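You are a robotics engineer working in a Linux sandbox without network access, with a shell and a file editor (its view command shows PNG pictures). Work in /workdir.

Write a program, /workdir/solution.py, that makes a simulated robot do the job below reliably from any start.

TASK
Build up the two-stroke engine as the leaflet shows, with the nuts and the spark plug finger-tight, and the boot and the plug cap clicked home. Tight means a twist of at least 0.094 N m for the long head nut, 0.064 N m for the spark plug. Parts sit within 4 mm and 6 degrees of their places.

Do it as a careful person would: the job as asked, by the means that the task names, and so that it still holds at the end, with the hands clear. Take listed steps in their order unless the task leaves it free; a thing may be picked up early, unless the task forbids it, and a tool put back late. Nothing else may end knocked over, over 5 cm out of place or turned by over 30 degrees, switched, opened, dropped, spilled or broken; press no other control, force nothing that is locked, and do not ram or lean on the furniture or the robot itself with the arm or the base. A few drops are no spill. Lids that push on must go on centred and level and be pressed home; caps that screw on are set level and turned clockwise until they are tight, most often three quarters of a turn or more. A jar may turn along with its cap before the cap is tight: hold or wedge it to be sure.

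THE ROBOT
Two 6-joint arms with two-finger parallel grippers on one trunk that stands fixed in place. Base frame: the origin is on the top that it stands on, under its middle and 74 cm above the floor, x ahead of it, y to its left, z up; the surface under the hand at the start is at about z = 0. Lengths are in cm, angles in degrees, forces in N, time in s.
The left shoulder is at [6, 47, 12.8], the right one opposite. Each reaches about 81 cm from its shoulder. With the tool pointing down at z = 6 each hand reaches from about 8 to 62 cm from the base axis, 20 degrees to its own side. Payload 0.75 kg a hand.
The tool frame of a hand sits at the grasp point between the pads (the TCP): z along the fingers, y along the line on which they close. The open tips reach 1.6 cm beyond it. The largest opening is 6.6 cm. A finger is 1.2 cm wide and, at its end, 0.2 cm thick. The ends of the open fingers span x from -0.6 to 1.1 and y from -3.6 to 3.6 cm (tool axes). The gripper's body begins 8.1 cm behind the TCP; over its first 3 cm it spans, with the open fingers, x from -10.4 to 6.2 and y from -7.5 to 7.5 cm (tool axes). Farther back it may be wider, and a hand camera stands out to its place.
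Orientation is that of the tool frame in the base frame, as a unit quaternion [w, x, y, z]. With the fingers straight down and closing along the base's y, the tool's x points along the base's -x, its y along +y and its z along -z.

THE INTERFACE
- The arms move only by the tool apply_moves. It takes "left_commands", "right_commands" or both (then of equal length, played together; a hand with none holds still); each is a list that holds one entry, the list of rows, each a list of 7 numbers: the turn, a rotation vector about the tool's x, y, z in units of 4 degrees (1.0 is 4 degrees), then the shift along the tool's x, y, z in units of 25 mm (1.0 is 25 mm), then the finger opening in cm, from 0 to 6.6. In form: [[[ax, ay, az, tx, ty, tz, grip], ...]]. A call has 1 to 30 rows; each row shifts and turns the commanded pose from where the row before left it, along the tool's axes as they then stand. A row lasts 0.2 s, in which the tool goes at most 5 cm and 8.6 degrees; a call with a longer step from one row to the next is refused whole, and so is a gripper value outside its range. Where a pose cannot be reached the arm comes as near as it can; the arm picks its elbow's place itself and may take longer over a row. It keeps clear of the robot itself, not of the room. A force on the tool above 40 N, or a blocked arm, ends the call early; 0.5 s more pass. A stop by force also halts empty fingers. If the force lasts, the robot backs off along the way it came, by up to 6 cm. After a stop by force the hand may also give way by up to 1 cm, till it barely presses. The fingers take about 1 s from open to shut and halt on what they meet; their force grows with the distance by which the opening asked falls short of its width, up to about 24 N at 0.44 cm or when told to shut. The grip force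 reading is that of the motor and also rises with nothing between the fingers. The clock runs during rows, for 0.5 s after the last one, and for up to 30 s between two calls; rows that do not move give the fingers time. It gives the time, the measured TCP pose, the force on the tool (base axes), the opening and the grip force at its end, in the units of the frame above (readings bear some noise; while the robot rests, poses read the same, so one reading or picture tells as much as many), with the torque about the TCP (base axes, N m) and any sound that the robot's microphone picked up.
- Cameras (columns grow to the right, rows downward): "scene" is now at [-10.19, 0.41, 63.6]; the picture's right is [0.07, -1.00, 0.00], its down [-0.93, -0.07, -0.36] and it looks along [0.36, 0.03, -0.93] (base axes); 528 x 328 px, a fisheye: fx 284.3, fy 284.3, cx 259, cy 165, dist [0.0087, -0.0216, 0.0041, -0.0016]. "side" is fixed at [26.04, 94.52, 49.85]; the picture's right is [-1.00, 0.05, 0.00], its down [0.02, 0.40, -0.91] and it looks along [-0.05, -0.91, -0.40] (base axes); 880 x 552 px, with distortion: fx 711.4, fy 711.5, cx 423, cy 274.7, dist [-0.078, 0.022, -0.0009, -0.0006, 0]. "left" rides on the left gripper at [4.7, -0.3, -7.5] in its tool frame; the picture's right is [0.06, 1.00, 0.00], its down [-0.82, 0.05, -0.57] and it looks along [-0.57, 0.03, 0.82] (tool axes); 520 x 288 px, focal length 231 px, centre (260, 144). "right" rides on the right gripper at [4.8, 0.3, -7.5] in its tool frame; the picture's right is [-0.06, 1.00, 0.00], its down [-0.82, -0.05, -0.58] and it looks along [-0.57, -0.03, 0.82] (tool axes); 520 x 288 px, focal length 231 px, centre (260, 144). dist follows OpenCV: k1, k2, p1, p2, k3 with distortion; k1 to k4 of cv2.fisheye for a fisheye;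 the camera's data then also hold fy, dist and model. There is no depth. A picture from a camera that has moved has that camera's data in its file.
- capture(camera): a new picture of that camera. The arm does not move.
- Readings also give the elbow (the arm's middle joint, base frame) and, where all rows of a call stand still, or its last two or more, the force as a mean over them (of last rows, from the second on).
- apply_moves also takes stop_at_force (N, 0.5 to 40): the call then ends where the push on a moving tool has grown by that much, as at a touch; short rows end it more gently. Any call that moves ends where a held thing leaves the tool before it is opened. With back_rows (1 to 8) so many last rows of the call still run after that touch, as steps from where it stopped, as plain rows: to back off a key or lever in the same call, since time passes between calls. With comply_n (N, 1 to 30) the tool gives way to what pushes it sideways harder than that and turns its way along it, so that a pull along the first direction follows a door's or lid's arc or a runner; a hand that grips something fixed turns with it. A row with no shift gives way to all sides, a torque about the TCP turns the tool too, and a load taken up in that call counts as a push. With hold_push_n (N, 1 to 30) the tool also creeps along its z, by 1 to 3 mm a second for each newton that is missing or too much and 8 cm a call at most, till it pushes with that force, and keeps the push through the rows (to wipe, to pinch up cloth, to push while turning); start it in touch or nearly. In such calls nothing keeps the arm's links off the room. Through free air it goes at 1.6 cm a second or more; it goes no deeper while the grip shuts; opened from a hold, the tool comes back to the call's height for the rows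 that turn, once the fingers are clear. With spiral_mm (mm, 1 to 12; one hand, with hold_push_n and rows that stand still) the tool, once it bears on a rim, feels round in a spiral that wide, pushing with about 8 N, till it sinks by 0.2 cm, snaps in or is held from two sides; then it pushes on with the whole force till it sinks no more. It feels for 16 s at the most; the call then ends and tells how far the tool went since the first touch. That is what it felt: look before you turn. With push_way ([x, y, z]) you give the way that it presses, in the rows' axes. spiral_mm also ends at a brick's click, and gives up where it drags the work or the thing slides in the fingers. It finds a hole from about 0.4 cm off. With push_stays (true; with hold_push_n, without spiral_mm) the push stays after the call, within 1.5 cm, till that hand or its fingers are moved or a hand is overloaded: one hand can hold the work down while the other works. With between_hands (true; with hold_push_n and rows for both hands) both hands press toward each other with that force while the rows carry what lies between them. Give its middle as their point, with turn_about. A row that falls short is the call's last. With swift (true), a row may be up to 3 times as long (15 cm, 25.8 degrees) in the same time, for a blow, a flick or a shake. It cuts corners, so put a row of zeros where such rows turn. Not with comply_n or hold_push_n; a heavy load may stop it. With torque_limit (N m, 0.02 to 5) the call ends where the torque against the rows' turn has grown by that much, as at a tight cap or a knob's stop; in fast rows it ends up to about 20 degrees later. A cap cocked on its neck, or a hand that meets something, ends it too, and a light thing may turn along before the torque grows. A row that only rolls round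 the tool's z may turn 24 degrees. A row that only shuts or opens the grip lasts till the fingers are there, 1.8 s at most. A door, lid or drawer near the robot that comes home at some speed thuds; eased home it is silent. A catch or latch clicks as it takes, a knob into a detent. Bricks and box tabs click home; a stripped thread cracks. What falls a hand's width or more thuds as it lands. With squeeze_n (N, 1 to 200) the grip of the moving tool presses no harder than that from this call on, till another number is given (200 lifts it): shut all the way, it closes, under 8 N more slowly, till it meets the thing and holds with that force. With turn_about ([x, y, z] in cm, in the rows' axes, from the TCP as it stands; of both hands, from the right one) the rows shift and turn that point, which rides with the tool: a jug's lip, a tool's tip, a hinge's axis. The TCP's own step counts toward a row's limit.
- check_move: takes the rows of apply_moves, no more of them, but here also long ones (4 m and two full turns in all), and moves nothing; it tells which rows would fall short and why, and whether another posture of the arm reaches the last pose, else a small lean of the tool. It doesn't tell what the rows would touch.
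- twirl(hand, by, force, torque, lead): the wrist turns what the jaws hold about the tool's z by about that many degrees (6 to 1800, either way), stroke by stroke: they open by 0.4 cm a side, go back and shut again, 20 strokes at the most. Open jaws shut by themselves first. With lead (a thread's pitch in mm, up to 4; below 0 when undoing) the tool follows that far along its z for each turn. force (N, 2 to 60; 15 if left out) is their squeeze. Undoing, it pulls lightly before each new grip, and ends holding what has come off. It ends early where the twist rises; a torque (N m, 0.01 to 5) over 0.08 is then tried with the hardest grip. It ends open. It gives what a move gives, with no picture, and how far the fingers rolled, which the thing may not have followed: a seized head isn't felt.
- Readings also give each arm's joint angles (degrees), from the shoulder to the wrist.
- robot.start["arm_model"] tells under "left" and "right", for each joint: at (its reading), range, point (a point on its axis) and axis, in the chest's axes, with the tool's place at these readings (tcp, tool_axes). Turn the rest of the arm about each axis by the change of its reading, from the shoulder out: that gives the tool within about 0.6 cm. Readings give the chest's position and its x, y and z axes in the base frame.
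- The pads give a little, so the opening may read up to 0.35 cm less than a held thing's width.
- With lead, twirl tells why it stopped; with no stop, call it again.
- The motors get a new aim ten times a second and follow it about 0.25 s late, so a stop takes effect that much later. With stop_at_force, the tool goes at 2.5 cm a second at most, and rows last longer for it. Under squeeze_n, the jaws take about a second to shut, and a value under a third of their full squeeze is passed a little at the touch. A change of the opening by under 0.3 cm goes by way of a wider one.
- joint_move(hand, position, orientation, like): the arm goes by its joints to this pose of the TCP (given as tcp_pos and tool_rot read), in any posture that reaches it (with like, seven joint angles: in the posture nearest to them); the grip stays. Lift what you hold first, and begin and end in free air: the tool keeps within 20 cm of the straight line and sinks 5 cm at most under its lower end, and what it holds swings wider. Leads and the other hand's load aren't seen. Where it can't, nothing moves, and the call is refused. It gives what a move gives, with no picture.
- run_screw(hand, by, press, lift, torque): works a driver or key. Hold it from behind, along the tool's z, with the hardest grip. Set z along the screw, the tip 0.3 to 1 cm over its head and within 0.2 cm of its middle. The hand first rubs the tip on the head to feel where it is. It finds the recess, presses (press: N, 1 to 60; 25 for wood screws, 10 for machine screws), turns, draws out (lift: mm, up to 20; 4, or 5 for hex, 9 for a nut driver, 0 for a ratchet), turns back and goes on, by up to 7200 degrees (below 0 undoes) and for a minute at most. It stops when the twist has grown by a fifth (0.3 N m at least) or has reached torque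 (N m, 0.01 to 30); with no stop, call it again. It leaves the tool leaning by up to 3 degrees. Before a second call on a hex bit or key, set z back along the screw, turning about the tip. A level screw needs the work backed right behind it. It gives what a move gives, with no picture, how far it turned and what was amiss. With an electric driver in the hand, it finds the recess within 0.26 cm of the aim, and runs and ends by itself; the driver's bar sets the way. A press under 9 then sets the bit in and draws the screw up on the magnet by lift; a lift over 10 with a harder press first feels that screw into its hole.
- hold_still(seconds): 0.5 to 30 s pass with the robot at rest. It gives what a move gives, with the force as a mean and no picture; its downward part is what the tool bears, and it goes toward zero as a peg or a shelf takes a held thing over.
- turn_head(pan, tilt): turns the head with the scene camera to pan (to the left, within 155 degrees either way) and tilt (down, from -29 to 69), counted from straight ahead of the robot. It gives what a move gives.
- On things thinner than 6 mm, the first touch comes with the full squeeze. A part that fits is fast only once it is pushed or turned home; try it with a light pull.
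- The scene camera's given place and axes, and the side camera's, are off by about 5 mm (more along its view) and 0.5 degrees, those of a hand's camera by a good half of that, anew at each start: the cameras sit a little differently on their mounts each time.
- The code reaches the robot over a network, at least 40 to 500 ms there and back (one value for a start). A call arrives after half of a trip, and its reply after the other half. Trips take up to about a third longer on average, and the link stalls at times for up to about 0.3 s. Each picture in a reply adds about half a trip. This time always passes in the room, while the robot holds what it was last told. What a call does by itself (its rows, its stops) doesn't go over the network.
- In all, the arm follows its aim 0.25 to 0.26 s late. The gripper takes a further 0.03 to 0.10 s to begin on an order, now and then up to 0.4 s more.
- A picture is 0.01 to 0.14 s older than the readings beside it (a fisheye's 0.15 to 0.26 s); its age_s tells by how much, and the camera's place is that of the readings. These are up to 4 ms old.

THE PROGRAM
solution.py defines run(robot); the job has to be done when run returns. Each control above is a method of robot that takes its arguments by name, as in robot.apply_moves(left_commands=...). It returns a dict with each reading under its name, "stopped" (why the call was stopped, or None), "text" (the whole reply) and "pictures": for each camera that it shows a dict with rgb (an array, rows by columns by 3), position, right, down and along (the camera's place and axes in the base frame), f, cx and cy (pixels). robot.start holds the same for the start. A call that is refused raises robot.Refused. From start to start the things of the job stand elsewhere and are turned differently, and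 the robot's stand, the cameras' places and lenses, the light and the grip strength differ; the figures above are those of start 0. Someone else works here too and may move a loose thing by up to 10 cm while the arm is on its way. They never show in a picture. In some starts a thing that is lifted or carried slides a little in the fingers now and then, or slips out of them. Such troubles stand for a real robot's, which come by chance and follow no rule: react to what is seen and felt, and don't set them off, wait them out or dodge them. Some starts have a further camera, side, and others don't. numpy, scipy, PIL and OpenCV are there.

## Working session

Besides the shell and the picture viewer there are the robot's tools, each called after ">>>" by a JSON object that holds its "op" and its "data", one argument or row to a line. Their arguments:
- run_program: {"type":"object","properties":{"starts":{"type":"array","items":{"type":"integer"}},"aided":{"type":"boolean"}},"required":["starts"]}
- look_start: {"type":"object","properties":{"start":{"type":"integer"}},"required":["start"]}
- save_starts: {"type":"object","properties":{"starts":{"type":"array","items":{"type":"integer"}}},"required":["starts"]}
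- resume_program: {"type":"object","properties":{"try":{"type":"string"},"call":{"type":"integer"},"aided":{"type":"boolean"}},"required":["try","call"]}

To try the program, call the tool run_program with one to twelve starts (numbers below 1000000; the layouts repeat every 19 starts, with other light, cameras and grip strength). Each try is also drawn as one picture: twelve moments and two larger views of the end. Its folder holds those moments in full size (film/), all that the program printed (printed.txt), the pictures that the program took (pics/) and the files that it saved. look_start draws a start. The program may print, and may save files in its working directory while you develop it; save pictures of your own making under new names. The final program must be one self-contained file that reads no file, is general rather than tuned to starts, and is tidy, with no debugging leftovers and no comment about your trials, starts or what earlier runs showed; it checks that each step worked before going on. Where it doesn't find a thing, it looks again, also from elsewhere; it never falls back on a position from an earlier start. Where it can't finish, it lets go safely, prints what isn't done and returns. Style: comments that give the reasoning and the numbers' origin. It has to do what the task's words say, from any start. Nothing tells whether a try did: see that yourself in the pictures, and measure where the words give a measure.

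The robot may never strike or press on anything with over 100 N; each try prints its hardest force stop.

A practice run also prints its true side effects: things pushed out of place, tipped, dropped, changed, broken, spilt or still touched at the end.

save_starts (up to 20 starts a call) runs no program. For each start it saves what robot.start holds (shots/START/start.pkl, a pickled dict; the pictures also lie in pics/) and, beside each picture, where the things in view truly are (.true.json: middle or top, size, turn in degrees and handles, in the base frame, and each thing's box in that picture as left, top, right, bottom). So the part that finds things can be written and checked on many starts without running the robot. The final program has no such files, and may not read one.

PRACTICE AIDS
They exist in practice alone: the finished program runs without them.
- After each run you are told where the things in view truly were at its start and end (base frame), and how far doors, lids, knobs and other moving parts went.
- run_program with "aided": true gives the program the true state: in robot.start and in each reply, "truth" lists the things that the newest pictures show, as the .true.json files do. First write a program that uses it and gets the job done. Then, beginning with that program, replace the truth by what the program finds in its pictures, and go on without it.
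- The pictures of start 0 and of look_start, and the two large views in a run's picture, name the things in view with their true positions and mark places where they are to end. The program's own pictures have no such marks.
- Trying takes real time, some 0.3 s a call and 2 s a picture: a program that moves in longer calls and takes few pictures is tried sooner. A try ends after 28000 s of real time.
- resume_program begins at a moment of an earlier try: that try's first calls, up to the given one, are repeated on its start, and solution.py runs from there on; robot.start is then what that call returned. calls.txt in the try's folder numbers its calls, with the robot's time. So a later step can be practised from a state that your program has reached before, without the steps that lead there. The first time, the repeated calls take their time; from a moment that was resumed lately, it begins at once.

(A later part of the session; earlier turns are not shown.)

```bash
cd /workdir; ls -la . src dev runs | head -120; wc -l src/*.py dev/*.py
```

```text
.:
total 108
drwxr-xr-x  9 agent agent  4096 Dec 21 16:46 .
drwxr-xr-x 22 root  root   4096 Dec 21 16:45 ..
drwxr-xr-x  2 agent agent  4096 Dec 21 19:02 __pycache__
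drwxr-xr-x  2 agent agent  4096 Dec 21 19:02 dev
drwxr-xr-x  2 agent agent  4096 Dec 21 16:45 pics
drwxr-xr-x 38 agent agent  4096 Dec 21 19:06 runs
drwxr-xr-x 21 agent agent  4096 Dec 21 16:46 shots
-rw-r--r--  1 agent agent 67317 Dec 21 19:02 solution.py
drwxr-xr-x  2 agent agent  4096 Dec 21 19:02 src
drwxr-xr-x  3 agent agent  4096 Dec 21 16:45 start0

dev:
total 13828
drwxr-xr-x 2 agent agent    4096 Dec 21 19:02 .
drwxr-xr-x 9 agent agent    4096 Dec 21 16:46 ..
-rw-r--r-- 1 agent agent    1019 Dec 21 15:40 ba.py
-rw-r--r-- 1 agent agent   17485 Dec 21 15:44 ba0.pkl
-rw-r--r-- 1 agent agent    3514 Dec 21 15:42 ba2.py
-rw-r--r-- 1 agent agent    1525 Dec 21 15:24 cam.py
-rw-r--r-- 1 agent agent    8141 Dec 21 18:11 common.py
-rw-r--r-- 1 agent agent    1480 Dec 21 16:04 dv.py
-rw-r--r-- 1 agent agent     707 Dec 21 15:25 e1.py
-rw-r--r-- 1 agent agent    2130 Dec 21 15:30 e2.py
-rw-r--r-- 1 agent agent    2931 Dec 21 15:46 e3.py
-rw-r--r-- 1 agent agent   12889 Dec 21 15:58 fing.pkl
-rw-r--r-- 1 agent agent    3161 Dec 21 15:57 fing.py
-rw-r--r-- 1 agent agent    3468 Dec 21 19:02 harness.py
-rw-r--r-- 1 agent agent    6570 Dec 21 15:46 lib0.py
-rw-r--r-- 1 agent agent     728 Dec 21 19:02 m.py
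-rw-r--r-- 1 agent agent 3580909 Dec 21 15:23 m0.png
-rw-r--r-- 1 agent agent 3705694 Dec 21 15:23 m1.png
-rw-r--r-- 1 agent agent 4312751 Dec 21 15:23 m2.png
-rwxr-xr-x 1 agent agent     175 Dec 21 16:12 mk.sh
-rw-r--r-- 1 agent agent   15000 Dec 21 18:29 mock.py
-rw-r--r-- 1 agent agent    1348 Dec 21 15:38 model0.py
-rw-r--r-- 1 agent agent    4890 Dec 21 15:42 model1.py
-rw-r--r-- 1 agent agent     525 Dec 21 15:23 mont.py
-rw-r--r-- 1 agent agent    4577 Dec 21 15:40 p0.pkl
-rw-r--r-- 1 agent agent     813 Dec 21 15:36 sheet.py
-rw-r--r-- 1 agent agent    1236 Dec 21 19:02 show.py
-rw-r--r-- 1 agent agent     673 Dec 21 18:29 t.py
-rw-r--r-- 1 agent agent     905 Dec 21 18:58 t2.py
-rw-r--r-- 1 agent agent     884 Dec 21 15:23 tab.py
-rw-r--r-- 1 agent agent  855465 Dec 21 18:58 v.png
-rw-r--r-- 1 agent agent 1508172 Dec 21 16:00 v1.png
-rw-r--r-- 1 agent agent    1998 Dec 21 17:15 x1.py
-rw-r--r-- 1 agent agent    1384 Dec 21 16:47 x2.py
-rw-r--r-- 1 agent agent    4192 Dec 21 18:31 x3.py
-rw-r--r-- 1 agent agent     512 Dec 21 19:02 x4.py

runs:
total 152
drwxr-xr-x 38 agent agent 4096 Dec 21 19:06 .
drwxr-xr-x  9 agent agent 4096 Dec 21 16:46 ..
drwxr-xr-x  3 agent agent 4096 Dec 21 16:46 002_start1
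drwxr-xr-x  2 agent agent 4096 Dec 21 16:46 003_start6
drwxr-xr-x  2 agent agent 4096 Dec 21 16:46 004_start0
drwxr-xr-x  2 agent agent 4096 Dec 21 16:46 005_start10
drwxr-xr-x  2 agent agent 4096 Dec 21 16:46 005_start13
drwxr-xr-x  3 agent agent 4096 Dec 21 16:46 006_start12
drwxr-xr-x  3 agent agent 4096 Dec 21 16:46 006_start2
drwxr-xr-x  3 agent agent 4096 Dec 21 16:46 006_start5
drwxr-xr-x  4 agent agent 4096 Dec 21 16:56 007_start2
drwxr-xr-x  4 agent agent 4096 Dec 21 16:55 007_start5
drwxr-xr-x  5 agent agent 4096 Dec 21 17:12 008_start12
drwxr-xr-x  5 agent agent 4096 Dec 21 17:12 008_start2
drwxr-xr-x  5 agent agent 4096 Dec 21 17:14 008_start5
drwxr-xr-x  5 agent agent 4096 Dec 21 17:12 008_start8
drwxr-xr-x  5 agent agent 4096 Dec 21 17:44 009_start12
drwxr-xr-x  5 agent agent 4096 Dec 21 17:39 009_start2
drwxr-xr-x  5 agent agent 4096 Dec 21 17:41 009_start5
drwxr-xr-x  5 agent agent 4096 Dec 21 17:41 009_start8
drwxr-xr-x  5 agent agent 4096 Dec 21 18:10 010_start8
drwxr-xr-x  5 agent agent 4096 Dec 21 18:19 011_start8
drwxr-xr-x  4 agent agent 4096 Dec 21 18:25 012_start8
drwxr-xr-x  5 agent agent 4096 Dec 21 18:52 013_start8
drwxr-xr-x  5 agent agent 4096 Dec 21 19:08 014_start19
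drwxr-xr-x  5 agent agent 4096 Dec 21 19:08 014_start20
drwxr-xr-x  5 agent agent 4096 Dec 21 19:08 014_start22
drwxr-xr-x  5 agent agent 4096 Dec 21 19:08 014_start25
drwxr-xr-x  5 agent agent 4096 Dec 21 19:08 014_start26
drwxr-xr-x  5 agent agent 4096 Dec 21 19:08 014_start28
drwxr-xr-x  5 agent agent 4096 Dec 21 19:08 014_start29
drwxr-xr-x  5 agent agent 4096 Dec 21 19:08 014_start30
drwxr-xr-x  5 agent agent 4096 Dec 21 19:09 014_start32
drwxr-xr-x  5 agent agent 4096 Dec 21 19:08 014_start34
drwxr-xr-x  5 agent agent 4096 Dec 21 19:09 014_start35
drwxr-xr-x  5 agent agent 4096 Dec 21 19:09 014_start36
drwxr-xr-x  3 agent agent 4096 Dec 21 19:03 m_0
drwxr-xr-x  3 agent agent 4096 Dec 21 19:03 m_13

src:
total 88
drwxr-xr-x 2 agent agent  4096 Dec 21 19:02 .
drwxr-xr-x 9 agent agent  4096 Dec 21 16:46 ..
-rw-r--r-- 1 agent agent  8536 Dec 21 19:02 a_geometry.py
-rw-r--r-- 1 agent agent  9044 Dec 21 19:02 b_vision.py
-rw-r--r-- 1 agent agent  6671 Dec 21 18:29 c_things.py
-rw-r--r-- 1 agent agent  3772 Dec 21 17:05 d_belief.py
-rw-r--r-- 1 agent agent 11941 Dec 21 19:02 e_arm.py
-rw-r--r-- 1 agent agent 12513 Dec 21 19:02 f_scene.py
-rw-r--r-- 1 agent agent  6470 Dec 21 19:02 g_finding.py
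-rw-r--r-- 1 agent agent  4390 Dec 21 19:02 h_hands.py
   204 src/a_geometry.py
   177 src/b_vision.py
   113 src/c_things.py
    87 src/d_belief.py
   211 src/e_arm.py
   227 src/f_scene.py
   114 src/g_finding.py
    88 src/h_hands.py
    18 dev/ba.py
    59 dev/ba2.py
    30 dev/cam.py
   115 dev/common.py
    29 dev/dv.py
    16 dev/e1.py
    35 dev/e2.py
    46 dev/e3.py
    54 dev/fing.py
    58 dev/harness.py
   129 dev/lib0.py
    11 dev/m.py
   179 dev/mock.py
    24 dev/model0.py
    56 dev/model1.py
    11 dev/mont.py
    15 dev/sheet.py
    18 dev/show.py
     9 dev/t.py
     9 dev/t2.py
    13 dev/tab.py
    25 dev/x1.py
    20 dev/x2.py
    56 dev/x3.py
     9 dev/x4.py
  2265 total
```

```bash
cd /workdir; cat src/a_geometry.py src/b_vision.py
```

```text
import functools
import itertools
from dataclasses import dataclass

import cv2
import numpy as np
from scipy.spatial import ConvexHull, cKDTree
from scipy.spatial.transform import Rotation


class Trouble(Exception):
    """A step did not work."""


# ======================================================================================
# Poses. A pose is a 4 x 4 matrix; lengths are in cm and angles in degrees throughout.
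# ======================================================================================

X, Y, Z = np.eye(3)


def unit(v):
    return v / np.maximum(np.linalg.norm(v, axis=-1, keepdims=True), 1e-12)


def turn(rotvec):
    """The rotation matrix of a rotation vector in degrees."""
    return cv2.Rodrigues(np.radians(np.asarray(rotvec, float)))[0]


def rotvec(R):
    return np.degrees(Rotation.from_matrix(R[:3, :3]).as_rotvec())


def pose(p=(0, 0, 0), R=None):
    T = np.eye(4)
    T[:3, 3] = p
    if R is not None:
        T[:3, :3] = R
    return T


def inv(T):
    return pose(-T[:3, :3].T @ T[:3, 3], T[:3, :3].T)


def place(T, points):
    return np.asarray(points, float) @ T[:3, :3].T + T[:3, 3]


def nudged(T, d):
    """T shifted by d[:3] and turned about its own origin by d[3:], both in the outer axes."""
    return pose(T[:3, 3] + d[:3], turn(d[3:]) @ T[:3, :3])


def offset(T, T0):
    """The d for which nudged(T0, d) is T."""
    return np.r_[T[:3, 3] - T0[:3, 3], rotvec(T[:3, :3] @ T0[:3, :3].T)]


def angle(a, b):
    return np.degrees(np.arccos(np.clip(unit(a) @ unit(b), -1, 1)))


def swing(a, b):
    """The shortest rotation that takes the direction a to b."""
    return turn(unit(np.cross(a, b)) * angle(a, b))


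# ======================================================================================
# Shapes. Every thing is a set of convex solids, some with bores along the thing's z.
# ======================================================================================

def thinned(points, spacing):
    """The first of the points in each cube of that size."""
    return points[np.sort(np.unique(np.floor(points / spacing), axis=0, return_index=True)[1])]


class Solid:
    """The convex hull of some points. bores are (x, y, radius); paint names the colour."""

    def __init__(self, points, paint, bores=(), edged=True):
        self.hull = hull = ConvexHull(points)
        self.points = np.asarray(points, float)[hull.vertices]
        self.paint, self.bores, self.edged = paint, bores, edged
        self.planes = np.unique(hull.equations.round(5), axis=0)
        self.low, self.high = self.points.min(0), self.points.max(0)

    def edges(self, step):
        """Rows of point, direction, the two faces' normals and length along every edge."""
        hull, rows = self.hull, []
        for i, j in itertools.product(range(len(hull.simplices)), range(3)):
            other = hull.neighbors[i, j]
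            n1, n2 = hull.equations[i, :3], hull.equations[other, :3]
            if other < i or n1 @ n2 > 0.9999:
                continue
            a, b = hull.points[np.delete(hull.simplices[i], j)]
            length = np.linalg.norm(b - a)
            count = int(np.ceil(length / step))
            rows += [[*(a + (b - a) * (k + 0.5) / count), *(b - a) / length, *n1, *n2, length / count]
                     for k in range(count)]
        for x, y, r in self.bores:
            count = max(16, int(2 * np.pi * r / step))
            for (z, n), a in itertools.product(((self.low[2], -1), (self.high[2], 1)),
                                               np.arange(count) * 2 * np.pi / count):
                c, s = np.cos(a), np.sin(a)
                rows.append([x + r * c, y + r * s, z, -s, c, 0, 0, 0, n, -c, -s, 0, 2 * np.pi * r / count])
        return np.array(rows)

    def skin(self, spacing):
        """Points all over the surface, at most about spacing apart, corners first."""
        points = [self.points]
        for corners in self.hull.points[self.hull.simplices]:
            a, b, c = corners[np.argsort(-np.linalg.norm(corners[[1, 2, 0]] - corners[[2, 0, 1]], axis=1))]
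            u, v = np.meshgrid(*(np.linspace(0, 1, 2 + int(2 * np.linalg.norm(p - a) / spacing)) for p in (b, c)))
            u, v = u[u + v < 1.001], v[u + v < 1.001]
            points.append(a + np.outer(u, b - a) + np.outer(v, c - a))
        return thinned(np.vstack(points), spacing)

    def entry(self, eye, rays):
        """How far along each ray, in units of its length, it enters the solid (inf: never)."""
        with np.errstate(divide="ignore", invalid="ignore"):
            a, b = (self.low - eye) / rays, (self.high - eye) / rays
            near = np.nonzero(np.minimum(a, b).max(1) <= np.maximum(a, b).min(1))[0]
            result = np.full(len(rays), np.inf)
            if not len(near):
                return result
            slope = rays[near] @ self.planes[:, :3].T
            t = -(self.planes[:, :3] @ eye + self.planes[:, 3]) / slope
        enter = np.where(slope < 0, t, 0).max(1)
        leave = np.where(slope >= 0, t, np.inf).min(1)
        for x, y, r in self.bores:
            o, d = eye[:2] - (x, y), rays[near, :2]
            a, b = (d * d).sum(1) + 1e-12, d @ o
            root = np.sqrt(np.maximum(b * b - a * (o @ o - r * r), 0))
            enter = np.where((enter > (-b - root) / a) & (enter < (root - b) / a), (root - b) / a, enter)
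        result[near] = np.where(enter < leave, enter, np.inf)
        return result


def ring(r, sides=24, x=0, y=0, phase=0):
    a = np.arange(sides) * 2 * np.pi / sides + np.radians(phase)
    return np.c_[x + r * np.cos(a), y + r * np.sin(a)]


def prism(outline, z0, z1, paint, **more):
    return Solid([(x, y, z) for x, y in outline for z in (z0, z1)], paint, **more)


def box(x0, x1, y0, y1, z0, z1, paint, **more):
    return prism([(x0, y0), (x1, y0), (x1, y1), (x0, y1)], z0, z1, paint, **more)


def plate(width, length, corner, z0, z1, paint, **more):
    """A plate about the z axis, width along x and length along y, with round corners."""
    arc = ring(corner, 20)[:6] + (width / 2 - corner, length / 2 - corner)
    return prism([p * s for p in arc for s in ((1, 1), (1, -1), (-1, 1), (-1, -1))], z0, z1, paint, **more)


def lathe(profile, paint, at=(0, 0), sides=24, axis=2, phase=0, **more):
    """A turned solid from (radius, height) pairs; with axis 0 it lies along x, at (y, z)."""
    points = np.array([(x, y, h) for r, h in profile for x, y in ring(r, sides, *at, phase)])
    return Solid(points if axis == 2 else points[:, [2, 0, 1]], paint, **more)


def rod(r, h0, h1, paint, at=(0, 0), **more):
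    return lathe([(r, h0), (r, h1)], paint, at, **more)


class Shape:
    """Solids in one frame, with their edges sampled every step cm."""

    def __init__(self, solids, step=0.25):
        self.solids = solids
        parts = [s.edges(step) if s.edged else np.zeros((0, 13)) for s in solids]
        rows = np.vstack(parts)
        self.owner = np.repeat(np.arange(len(parts)), [len(p) for p in parts])
        self.edge, self.tangent, self.n1, self.n2 = (rows[:, i:i + 3] for i in (0, 3, 6, 9))
        self.length = rows[:, 12]
        # Faces that meet at over 37 degrees show a crease; flatter edges show only as an outline.
        self.crease = (self.n1 * self.n2).sum(1) < 0.8
        self.points = np.vstack([s.points for s in solids])
        self.low, self.high = self.points.min(0), self.points.max(0)
        self.middle, self.radius = (self.low + self.high) / 2, np.linalg.norm(self.high - self.low) / 2

    @functools.cache
    def skin(self, spacing):
        return thinned(np.vstack([s.skin(spacing) for s in self.solids]), spacing)

    def facing(self, eye):
        """The numbers of the edge samples that can show from eye (in the shape's frame)."""
        a, b = ((eye - self.edge) * self.n1).sum(1) > 0, ((eye - self.edge) * self.n2).sum(1) > 0
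        return np.nonzero((a != b) | (self.crease & a))[0]

    def entry(self, eye, rays):
        """The distance to the first solid on each ray, and that solid's number."""
        depth, which = np.full(len(rays), np.inf), np.zeros(len(rays), int)
        with np.errstate(divide="ignore", invalid="ignore"):
            a, b = (self.low - eye) / rays, (self.high - eye) / rays
        near = np.nonzero(np.minimum(a, b).max(1) <= np.maximum(a, b).min(1))[0]
        if len(near):
            each = np.array([s.entry(eye, rays[near]) for s in self.solids])
            depth[near], which[near] = each.min(0), each.argmin(0)
        return depth, which


# ======================================================================================
# Fitting shapes to pictures by their edges.
# ======================================================================================

def sample(image, uv):
    """Bilinear values of a float32 image at uv (any leading shape); 0 outside it."""
    flat = uv.reshape(-1, 2).astype(np.float32)
    rows = -(-len(flat) // 1024)
    grid = np.resize(flat, (rows, 1024, 2))
    values = cv2.remap(image, grid, None, cv2.INTER_LINEAR)
    return values.reshape(rows * 1024, -1)[:len(flat)].reshape(*uv.shape[:-1], -1)


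class View:
    """One picture, with its lens, its camera's pose T and its edge maps."""

    def __init__(self, picture):
        self.rgb = picture["rgb"]
        self.size = np.array(self.rgb.shape[1::-1])
        self.f = np.array([picture["f"], picture.get("fy", picture["f"])])
        self.centre = np.array([picture["cx"], picture["cy"]]) - 0.5
        self.fisheye = picture["dist"] if picture.get("model") == "fisheye" else None
        u, _, vt = np.linalg.svd(np.array([picture["right"], picture["down"], picture["along"]]).T)
        self.T = pose(picture["position"], u @ vt)
        self.on_bench, self.fingers, self.scores = None, [], {}    # filled in when it is studied
        # The root lifts the dark parts' edges; dividing by the mean takes out the exposure.
        self.tone = np.sqrt(self.rgb.astype(np.float32) + 6)
        self.tone *= 10 / self.tone.mean()
        smooth = cv2.GaussianBlur(self.tone, (0, 0), 0.6)
        self.gx, self.gy = (cv2.Scharr(smooth, -1, *d, scale=1 / 32) for d in ((1, 0), (0, 1)))
        # Each pixel's edge direction as a doubled angle, of length 1 at a strong edge. Summed
        # along a model's edges this rewards agreement and comes to nothing on mere clutter.
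        xx, xy, yy = ((a * b).mean(2) for a, b in ((self.gx, self.gx), (self.gx, self.gy), (self.gy, self.gy)))
        self.grain = {0: np.dstack([xx - yy, 2 * xy]) / (xx + yy + 0.25 ** 2)[..., None]}

    def project(self, Q):
        """Pixels of points given in the camera's frame."""
        if self.fisheye is None:
            return Q[..., :2] / np.maximum(Q[..., 2:], 0.01) * self.f + self.centre
        r = np.maximum(np.linalg.norm(Q[..., :2], axis=-1, keepdims=True), 1e-9)
        a = np.arctan2(r, Q[..., 2:])
        return Q[..., :2] / r * a * np.polyval([*self.fisheye[::-1], 1], a * a) * self.f + self.centre

    def rays(self, uv):
        """Unit rays through pixels, in the camera's frame."""
        n = (np.asarray(uv, float) - self.centre) / self.f
        if self.fisheye is not None:
            r = np.maximum(np.linalg.norm(n, axis=-1, keepdims=True), 1e-9)
            a = r
            for _ in range(5):
                a = r / np.polyval([*self.fisheye[::-1], 1], a * a)
            n = n / r * np.tan(np.minimum(a, 1.5))
        return unit(np.concatenate([n, np.ones_like(n[..., :1])], -1))

    def inside(self, uv, border=2):
        return ((uv > border) & (uv < self.size - 1 - border)).all(-1)

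    def agreement(self, uv, normal, blur=0):
        """How well the picture's edges at uv lie across the given normals, from -1 to 1."""
        if blur not in self.grain:
            self.grain[blur] = cv2.GaussianBlur(self.grain[0], (0, 0), blur)
        e = sample(self.grain[blur], uv)
        return e[..., 0] * (normal[..., 0] ** 2 - normal[..., 1] ** 2) + e[..., 1] * 2 * normal[..., 0] * normal[..., 1]

    def nearest_edges(self, uv, normal, reach):
        """Along each normal, the offset in pixels to the likeliest edge within reach, and its weight."""
        t = np.arange(-np.ceil(reach * 2 + 1), np.ceil(reach * 2 + 1) + 1) / 2
        at = uv[:, None] + normal[:, None] * t[:, None]
        gx, gy = sample(self.gx, at), sample(self.gy, at)
        nx, ny = normal[:, None, :1], normal[:, None, 1:]
        across = np.sqrt(((gx * nx + gy * ny) ** 2).mean(2))
        along = np.sqrt(((gy * nx - gx * ny) ** 2).mean(2))
        before, here, after = across[:, :-2], across[:, 1:-1], across[:, 2:]
        clean = np.maximum(here - 1.5 * along[:, 1:-1], 0)
        merit = (here > before) * (here >= after) * clean / (clean + 0.5) * np.exp(-(t[1:-1] / reach) ** 2)
        best = np.arange(len(uv)), merit.argmax(1)
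        peak = 0.25 * (before - after)[best] / np.minimum((before + after - 2 * here)[best], -1e-6)
        weight = (merit[best] > 0) * clean[best] ** 2 / (clean[best] ** 2 + 0.2 ** 2)
        return t[1:-1][best[1]] + np.clip(peak, -0.5, 0.5), weight


class Outline:
    """The edges of a shape that show in a view, given its pose T and those of the things that
    may hide it (pairs of shape and pose), all in the camera's frame."""

    def __init__(self, view, shape, T, others=(), limit=1500):
        self.view = view
        eye = inv(T)[:3, 3]
        k = shape.facing(eye)
        k = k[shape.length[k] > 0]
        Q = place(T, shape.edge[k])
        k = k[(Q[:, 2] > 1) & view.inside(view.project(Q))]
        sparse = max(1, len(k) // (3 * limit))
        k = k[::sparse]
        # An edge counts as hidden by what lies over 0.6 mm in front of it.
        rays = shape.edge[k] - eye
        k = k[shape.entry(eye, rays)[0] > 1 - 0.06 / np.linalg.norm(rays, axis=1)]
        for other, To in others:
            back = inv(To)
            rays = place(T, shape.edge[k]) @ back[:3, :3].T
            k = k[other.entry(back[:3, 3], rays)[0] > 1 - 0.15 / np.linalg.norm(rays, axis=1)]
        stride = 1 + len(k) // limit
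        self.index = k = k[::stride]
        self.points, self.tangent = shape.edge[k], shape.tangent[k]
        # Each sample's weight is the number of pixels of edge that it stands for.
        self.weight = self.seen(T)[3] * shape.length[k] * stride * sparse

    def seen(self, T):
        """Points in the camera's frame, pixels, normals and pixels per cm; T may be many poses."""
        Rt = np.swapaxes(T[..., :3, :3], -1, -2)
        Q = self.points @ Rt + T[..., None, :3, 3]
        uv = self.view.project(Q)
        d = (self.view.project(Q + 0.01 * self.tangent @ Rt) - uv) / 0.01
        return Q, uv, unit(d[..., ::-1] * (1, -1)), np.linalg.norm(d, axis=-1)

    def score(self, T, blur=0):
        """The share of the outline that the picture bears out at the pose or poses T."""
        if not len(self.points):
            return np.zeros(T.shape[:-2])
        _, uv, normal, _ = self.seen(T)
        return self.view.agreement(uv, normal, blur) @ self.weight / (self.weight.sum() + 10)

    def misfit(self, T, reach):
        """Offsets to the picture's edges, their weights, and their change with a nudge of T."""
        if not len(self.points):
            return np.zeros(0), np.zeros(0), np.zeros((0, 6))
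        Q, uv, normal, _ = self.seen(T)
        gap, weight = self.view.nearest_edges(uv, normal, reach)
        by_shift = np.stack([((self.view.project(Q + 1e-3 * a) - uv) * normal).sum(1) / 1e-3 for a in np.eye(3)], 1)
        by_turn = np.radians(np.cross(Q - T[:3, 3], by_shift))
        # Neighbouring pixels err together: 6 px of edge count as one measure, good to 0.5 px.
        return gap, weight * self.weight / (6 * 0.5 ** 2), np.hstack([by_shift, by_turn])


def refine(outline, T, d, information, reaches):
    """Robust least squares for the nudge d that lays T's outline on the picture's edges, when
    it is believed beforehand to be zero with that information. Returns d and its information."""
    for reach in reaches:
        gap, weight, J = outline.misfit(nudged(T, d), reach)
        step = np.zeros(6)
        for _ in range(4):
            w = weight / (1 + ((gap - J @ step) / (0.35 * reach)) ** 2) ** 2
            H = information + J.T @ (J * w[:, None])
            step = np.linalg.solve(H, J.T @ (w * gap) - information @ d)
        d = d + step
    return d, H


def slight(T, T0):
    """offset(T, T0) for poses that hardly differ."""
    D = T[:3, :3] @ T0[:3, :3].T
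    return np.r_[T[:3, 3] - T0[:3, 3], np.degrees([D[2, 1], D[0, 2], D[1, 0]])]


def many_nudged(T, d):
    out = np.tile(T, (len(d), 1, 1))
    out[:, :3, :3] = Rotation.from_rotvec(d[:, 3:], degrees=True).as_matrix() @ T[:3, :3]
    out[:, :3, 3] += d[:, :3]
    return out


def search(score, covariance, count=1200, keep=4, blurs=(3, 2, 1.2, 0.7)):
    """The best few of many random nudges, bred over rounds on ever sharper edge maps.
    score(nudges, blur) rates them; they are drawn from the given covariance."""
    rng = np.random.default_rng(0)
    root = np.linalg.cholesky(covariance + 1e-10 * np.eye(len(covariance)))
    z = 1.2 * rng.normal(size=(count, len(root)))
    z[0] = 0
    for i, blur in enumerate(blurs):
        merit = score(z @ root.T, blur)
        order = np.argsort(-merit * np.exp(-0.015 * (z * z).sum(1)))
        if i == len(blurs) - 1:
            return z[order[:keep]] @ root.T
        best = z[order[:count // 40]]
        z = np.vstack([best, np.repeat(best, 20, 0) + 0.45 * 0.55 ** i * rng.normal(size=(20 * len(best), len(root)))])
```

```bash
cd /workdir; cat src/c_things.py src/d_belief.py
```

```text
# ======================================================================================
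# The things, measured from close pictures. A part's frame has its origin under its middle and
# the base frame's axes when the part sits in its place; the engine's is on the table under the bore.
# ======================================================================================

STUDS = [(2.1, 2.5), (-2.1, -2.5), (2.1, -2.5), (-2.1, 2.5)]    # crosswise, the order for the nuts
MAT_LOW, MAT_HIGH = np.array([-12, -38, 0]), np.array([14, 38, 0.9])
DECK, STUD_TOP, INLET = 11.2, 22.05, (0, 8.4, 8.57)


def crankcase():
    case = dict(paint="grey", axis=0, sides=32)
    solids = [box(-6.5, 6.5, -11, 11, 0.9, 1.58, "blue"), box(-2.94, 2.94, -3.5, 3.5, 8, DECK, "grey"),
              rod(4.44, -3.55, 3.55, at=(0, 6.16), **case), rod(3.82, -5.52, -3.68, at=(0, 6.16), **case),
              rod(2.86, -3.2, 3.2, at=(-7.18, 4.96), **case), rod(1.91, 12.37, 15.9, "grey", sides=32),
              rod(2.07, DECK - 0.1, DECK + 0.01, "grey", sides=32),
              rod(0.8, DECK, 12.4, "grey", edged=False), rod(1.2, 3.5, 5.6, at=(0, 6.16), edged=False, **case)]
    # The inlet block is four walls round the pocket's floor.
    solids += [box(x0, x1, y0, y1, 1.58, top, "grey") for x0, x1, y0, y1, top in (
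        (-2.36, 2.36, 3, 7.08, INLET[2]), (-2.36, 2.36, 9.73, 10.77, INLET[2]), (-1.53, 1.53, 7.08, 9.73, 5.9),
        (-2.36, -1.53, 7.08, 9.73, INLET[2]), (1.53, 2.36, 7.08, 9.73, INLET[2]))]
    solids += [rod(0.28, DECK, STUD_TOP, "grey", at, sides=16) for at in STUDS]
    solids += [rod(0.64, 1.58, 2.07, "grey", (x, y), sides=12) for x in (-5.2, 5.2) for y in (-9.7, 9.7)]
    return Shape(solids, 0.2)


def bench():
    """The mat, and on it the crankcase's stops and the wooden holders and pegs."""
    solids = [box(*np.c_[MAT_LOW, MAT_HIGH].flat, "mat"), rod(1.3, 0.9, 2.3, "wood", (6.5, -29), bores=[(6.5, -29, 0.7)]),
              rod(0.45, 0.9, 1.25, "wood", (6.5, -34.5), sides=12)]
    for s in (-1, 1):
        solids += [box(6.62 * s, 8.07 * s, -5, 5, 0.9, 1.55, "wood"), box(-3.5, 3.5, 11.13 * s, 12.6 * s, 0.9, 1.55, "wood"),
                   box(-7.7, -4.3, 20 + 1.5 * s, 20 + 2.1 * s, 0.9, 3.4, "wood")]
    for y in (-17.5, -22.5, -27.5, -32.5):
        solids += [rod(r, 0.9, top, "wood", (x, y), sides=12) for r, top, x in ((0.5, 1.8, -7.5), (0.24, 2.2, -7.5), (0.22, 1.25, -1.5))]
    return Shape(solids, 0.3)


def leaflet():
    """An A3 card that leans back by 30 degrees on its stand; its origin is at the lower edge."""
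    face = [(x, y, z) for y in (-21.2, 21.2) for x, z in ((0, 0.18), (15.24, 26.3), (15.26, 26.29), (0.02, 0.17))]
    return Shape([Solid(face, "grey"), box(0.3, 17, -21.2, 21.2, 0, 0.2, "grey", edged=False),
                  Solid([(x, y, z) for y in (-19, 19) for x, z in ((0.5, 0.1), (17, 0.1), (13, 21))], "grey", edged=False)], 0.4)


def holes(bore, stud):
    return [(0, 0, bore)] + [(x, y, stud) for x, y in STUDS]


def barrel():
    def stub(r, y0, y1):
        return Solid([(x, y, z) for x, z in ring(r, 24, 0, 2.03) for y in (y0, y1)], "grey")
    solids = [plate(5.8, 6.8, 0.6, 6.2, 6.6, "grey", bores=holes(2.02, 0.36)), plate(5.8, 6.8, 0.6, 0, 0.6, "grey"),
              stub(1.29, -3, -6.23), stub(1.53, -6.23, -6.8)]
    for i in range(6):
        fin = plate(5.8, 10.4, 0.9, 5.38 - 0.84 * i, 5.68 - 0.84 * i, "grey")
        # The three lower fins stop short of the exhaust stub.
        solids.append(fin if i < 3 else Solid(fin.points + np.outer(fin.points[:, 1] < 0, 1.8 * Y), "grey"))
    return Shape(solids + [box(-2.4, 2.4, -2.9, 2.9, 0.3, 6.15, "grey", edged=False)], 0.2)


def head():
    bores = holes(0.72, 0.37)
    solids = [plate(5.75, 10.35, 0.75, 0, 1.1, "grey"), rod(1.14, 1.1, 2.8, "grey", bores=bores[:1])]
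    solids += [rod(0.8, 1.1, 2.8, "grey", bore[:2], bores=[bore]) for bore in bores[1:]]
    fins = [(-2.72, 2.72, y) for y in (1.35, 3.69, 4.34, 4.98)] + [(-1.4, 1.4, 2.5), (0.9, 2.72, 0.45), (-2.72, -0.9, 0.45)]
    return Shape(solids + [box(x0, x1, s * y - 0.12, s * y + 0.12, 1.1, 2.7, "grey") for x0, x1, y in fins for s in (-1, 1)], 0.2)


def reed():
    wedge = [(1.37 * x, half * y, z) for x in (-1, 1) for y in (-1, 1) for half, z in ((1.12, 2.47), (1.12, 1.72), (0.2, 0))]
    return Shape([box(-2.17, 2.17, -2.24, 2.24, 2.47, 3.52, "blue"), Solid(wedge, "blue"),
                  lathe([(1.03, 3.52), (1.03, 4.6), (0.83, 4.8)], "blue")], 0.15)


def boot():
    return Shape([rod(1.6, 0, 3.2, "grey", bores=[(0, 0, 1.15)]), rod(1.68, 0.38, 1.12, "grey", bores=[(0, 0, 1.6)])], 0.15)


def plug():
    return Shape([rod(0.62, 0, 1.1, "grey"), rod(0.94, 1.1, 1.35, "grey"), rod(0.76, 1.35, 1.6, "grey"),
                  rod(0.91, 1.6, 2.7, "grey", sides=6), rod(0.54, 2.7, 5.72, "grey"), rod(0.26, 5.72, 6.65, "grey", sides=16)], 0.1)


def cap():
    dome = [(0.92 * np.cos(a), 4.35 + np.sin(a)) for a in np.radians([0, 25, 50, 75])]
    return Shape([lathe([(0.92, 0)] + dome, "red")], 0.1)


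def finger(side):
    """A finger in the tool's frame with the jaws shut. Its pad toes in by 6 degrees, so that the
    tip pinches first. Only the long edges near the tip are sharp enough to fit."""
    def section(z):
        return [(x, side * y, z) for x in (-0.11 - 0.36 * (1.6 - z), 0.87 + 0.197 * (1.6 - z))
                for y in (-0.018 + 0.1007 * (1.6 - z), 0.15 + 0.4515 * (1.6 - z))]
    shape = Shape([Solid(section(1.6) + section(-3.2), "grey"),
                   box(-2.6, 2.65, 0.4 * side, 2.9 * side, -6.2, -4.2, "grey", edged=False),
                   Solid(section(-3.1) + section(-4.5), "grey", edged=False)], 0.1)
    x, y, z = np.abs(shape.edge[:, 0] - 0.38), np.abs(shape.edge[:, 1]), shape.edge[:, 2]
    outer = y > 0.1 + 0.3 * (1.6 - z)
    shape.length = shape.length * (z > -2.2) * ((z > 1.55) | (x > 0.4) & (outer == (shape.edge[:, 0] > 0.38)))
    return shape


CRANKCASE, BENCH, LEAFLET, FINGERS = crankcase(), bench(), leaflet(), {side: finger(side) for side in (-1, 1)}
SHAPES = {"reed block": reed(), "boot": boot(), "barrel": barrel(), "head": head(), "spark plug": plug(), "plug cap": cap(),
          "green gasket": Shape([plate(5.8, 7.0, 0.6, 0, 0.16, "green", bores=holes(2.12, 0.41))], 0.15),
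          "copper gasket": Shape([plate(5.8, 6.6, 0.6, 0, 0.16, "copper", bores=holes(2.12, 0.41))], 0.15),
          "washer": Shape([rod(0.745, 0, 0.28, "brass", sides=32, bores=[(0, 0, 0.34)])], 0.08),
          "nut": Shape([lathe([(0.745, 0), (0.745, 2.2), (0.66, 2.28)], "grey", sides=6)], 0.08)}
WEIGHTS = {"barrel": 4.0, "head": 2.0, "reed block": 0.4, "spark plug": 0.4}    # N; the others are slight


# ======================================================================================
# What is known: one Kalman filter over the things' poses and the arms' and cameras' errors.
# ======================================================================================

def spread(shift, tilt, rise=None, yaw=None):
    """The covariance of a nudge from its deviations; those along and about z may differ."""
    return np.diag([shift, shift, shift if rise is None else rise, tilt, tilt, tilt if yaw is None else yaw]) ** 2.0


class Unknown:
    """A pose, or six joint angles, with its six rows in the filter."""

    def __init__(self, belief, value, covariance):
        self.belief, self.rows = belief, np.arange(6) + len(belief.covariance)
        belief.covariance = np.pad(belief.covariance, (0, 6))
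        belief.unknowns.append(self)
        self.reset(value, covariance)

    @property
    def covariance(self):
        return self.belief.covariance[np.ix_(self.rows, self.rows)]

    def reset(self, value, covariance):
        self.value = value
        self.loosen(covariance, keep=0)

    def loosen(self, covariance, keep=1.0):
        """Add doubt, after scaling the old error by keep."""
        self.belief.covariance[self.rows] *= keep
        self.belief.covariance[:, self.rows] *= keep
        self.belief.covariance[np.ix_(self.rows, self.rows)] += covariance

    def shifted(self, d):
        return self.value + d if self.value.ndim == 1 else nudged(self.value, d)


class Belief:
    def __init__(self):
        self.unknowns, self.covariance = [], np.zeros((0, 0))

    def linear(self, chain, unknowns):
        """The pose chain(), its change with the unknowns that it depends on, and its covariance."""
        T, J = chain(), np.zeros((6, len(self.covariance)))
        for unknown in unknowns:
            value = unknown.value
            for row, d in zip(unknown.rows, 1e-4 * np.eye(6)):
                unknown.value = unknown.shifted(d)
                J[:, row] = slight(chain(), T) / 1e-4
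                unknown.value = value
        return T, J, J @ self.covariance @ J.T

    def learn(self, chain, unknowns, d, H):
        """Take in a fit which found chain() to be nudged by d, with the information H in all."""
        T0, J, covariance = self.linear(chain, unknowns)
        gained, values = H - np.linalg.inv(covariance), [u.value for u in self.unknowns]
        change, reached = np.zeros(len(self.covariance)), np.zeros(6)
        # The first errors are some degrees, too much for one linear step.
        for _ in range(1 + 2 * (np.abs(d).max() > 0.3)):
            if change.any():
                T, J, covariance = self.linear(chain, unknowns)
                reached = offset(T, T0)
            gain = self.covariance @ J.T @ np.linalg.inv(np.eye(6) + gained @ covariance)
            change = gain @ (H @ d - gained @ (reached - J @ change))
            for unknown, value in zip(self.unknowns, values):
                unknown.value = value
                unknown.value = unknown.shifted(change[unknown.rows])
        self.covariance = self.covariance - gain @ gained @ J @ self.covariance
        self.covariance = (self.covariance + self.covariance.T) / 2


class Thing(Unknown):
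    """A thing with its pose: in the base frame, or in the tool's frame while a hand holds it."""

    def __init__(self, belief, name, shape, T, covariance):
        super().__init__(belief, T, covariance)
        self.name, self.shape, self.hand, self.built_in = name, shape, None, False
        self.weight = WEIGHTS.get(name, 0.1)

    @property
    def T(self):
        return self.hand.tool() @ self.value if self.hand else self.value

    @property
    def middle(self):
        return place(self.T, self.shape.middle)
```

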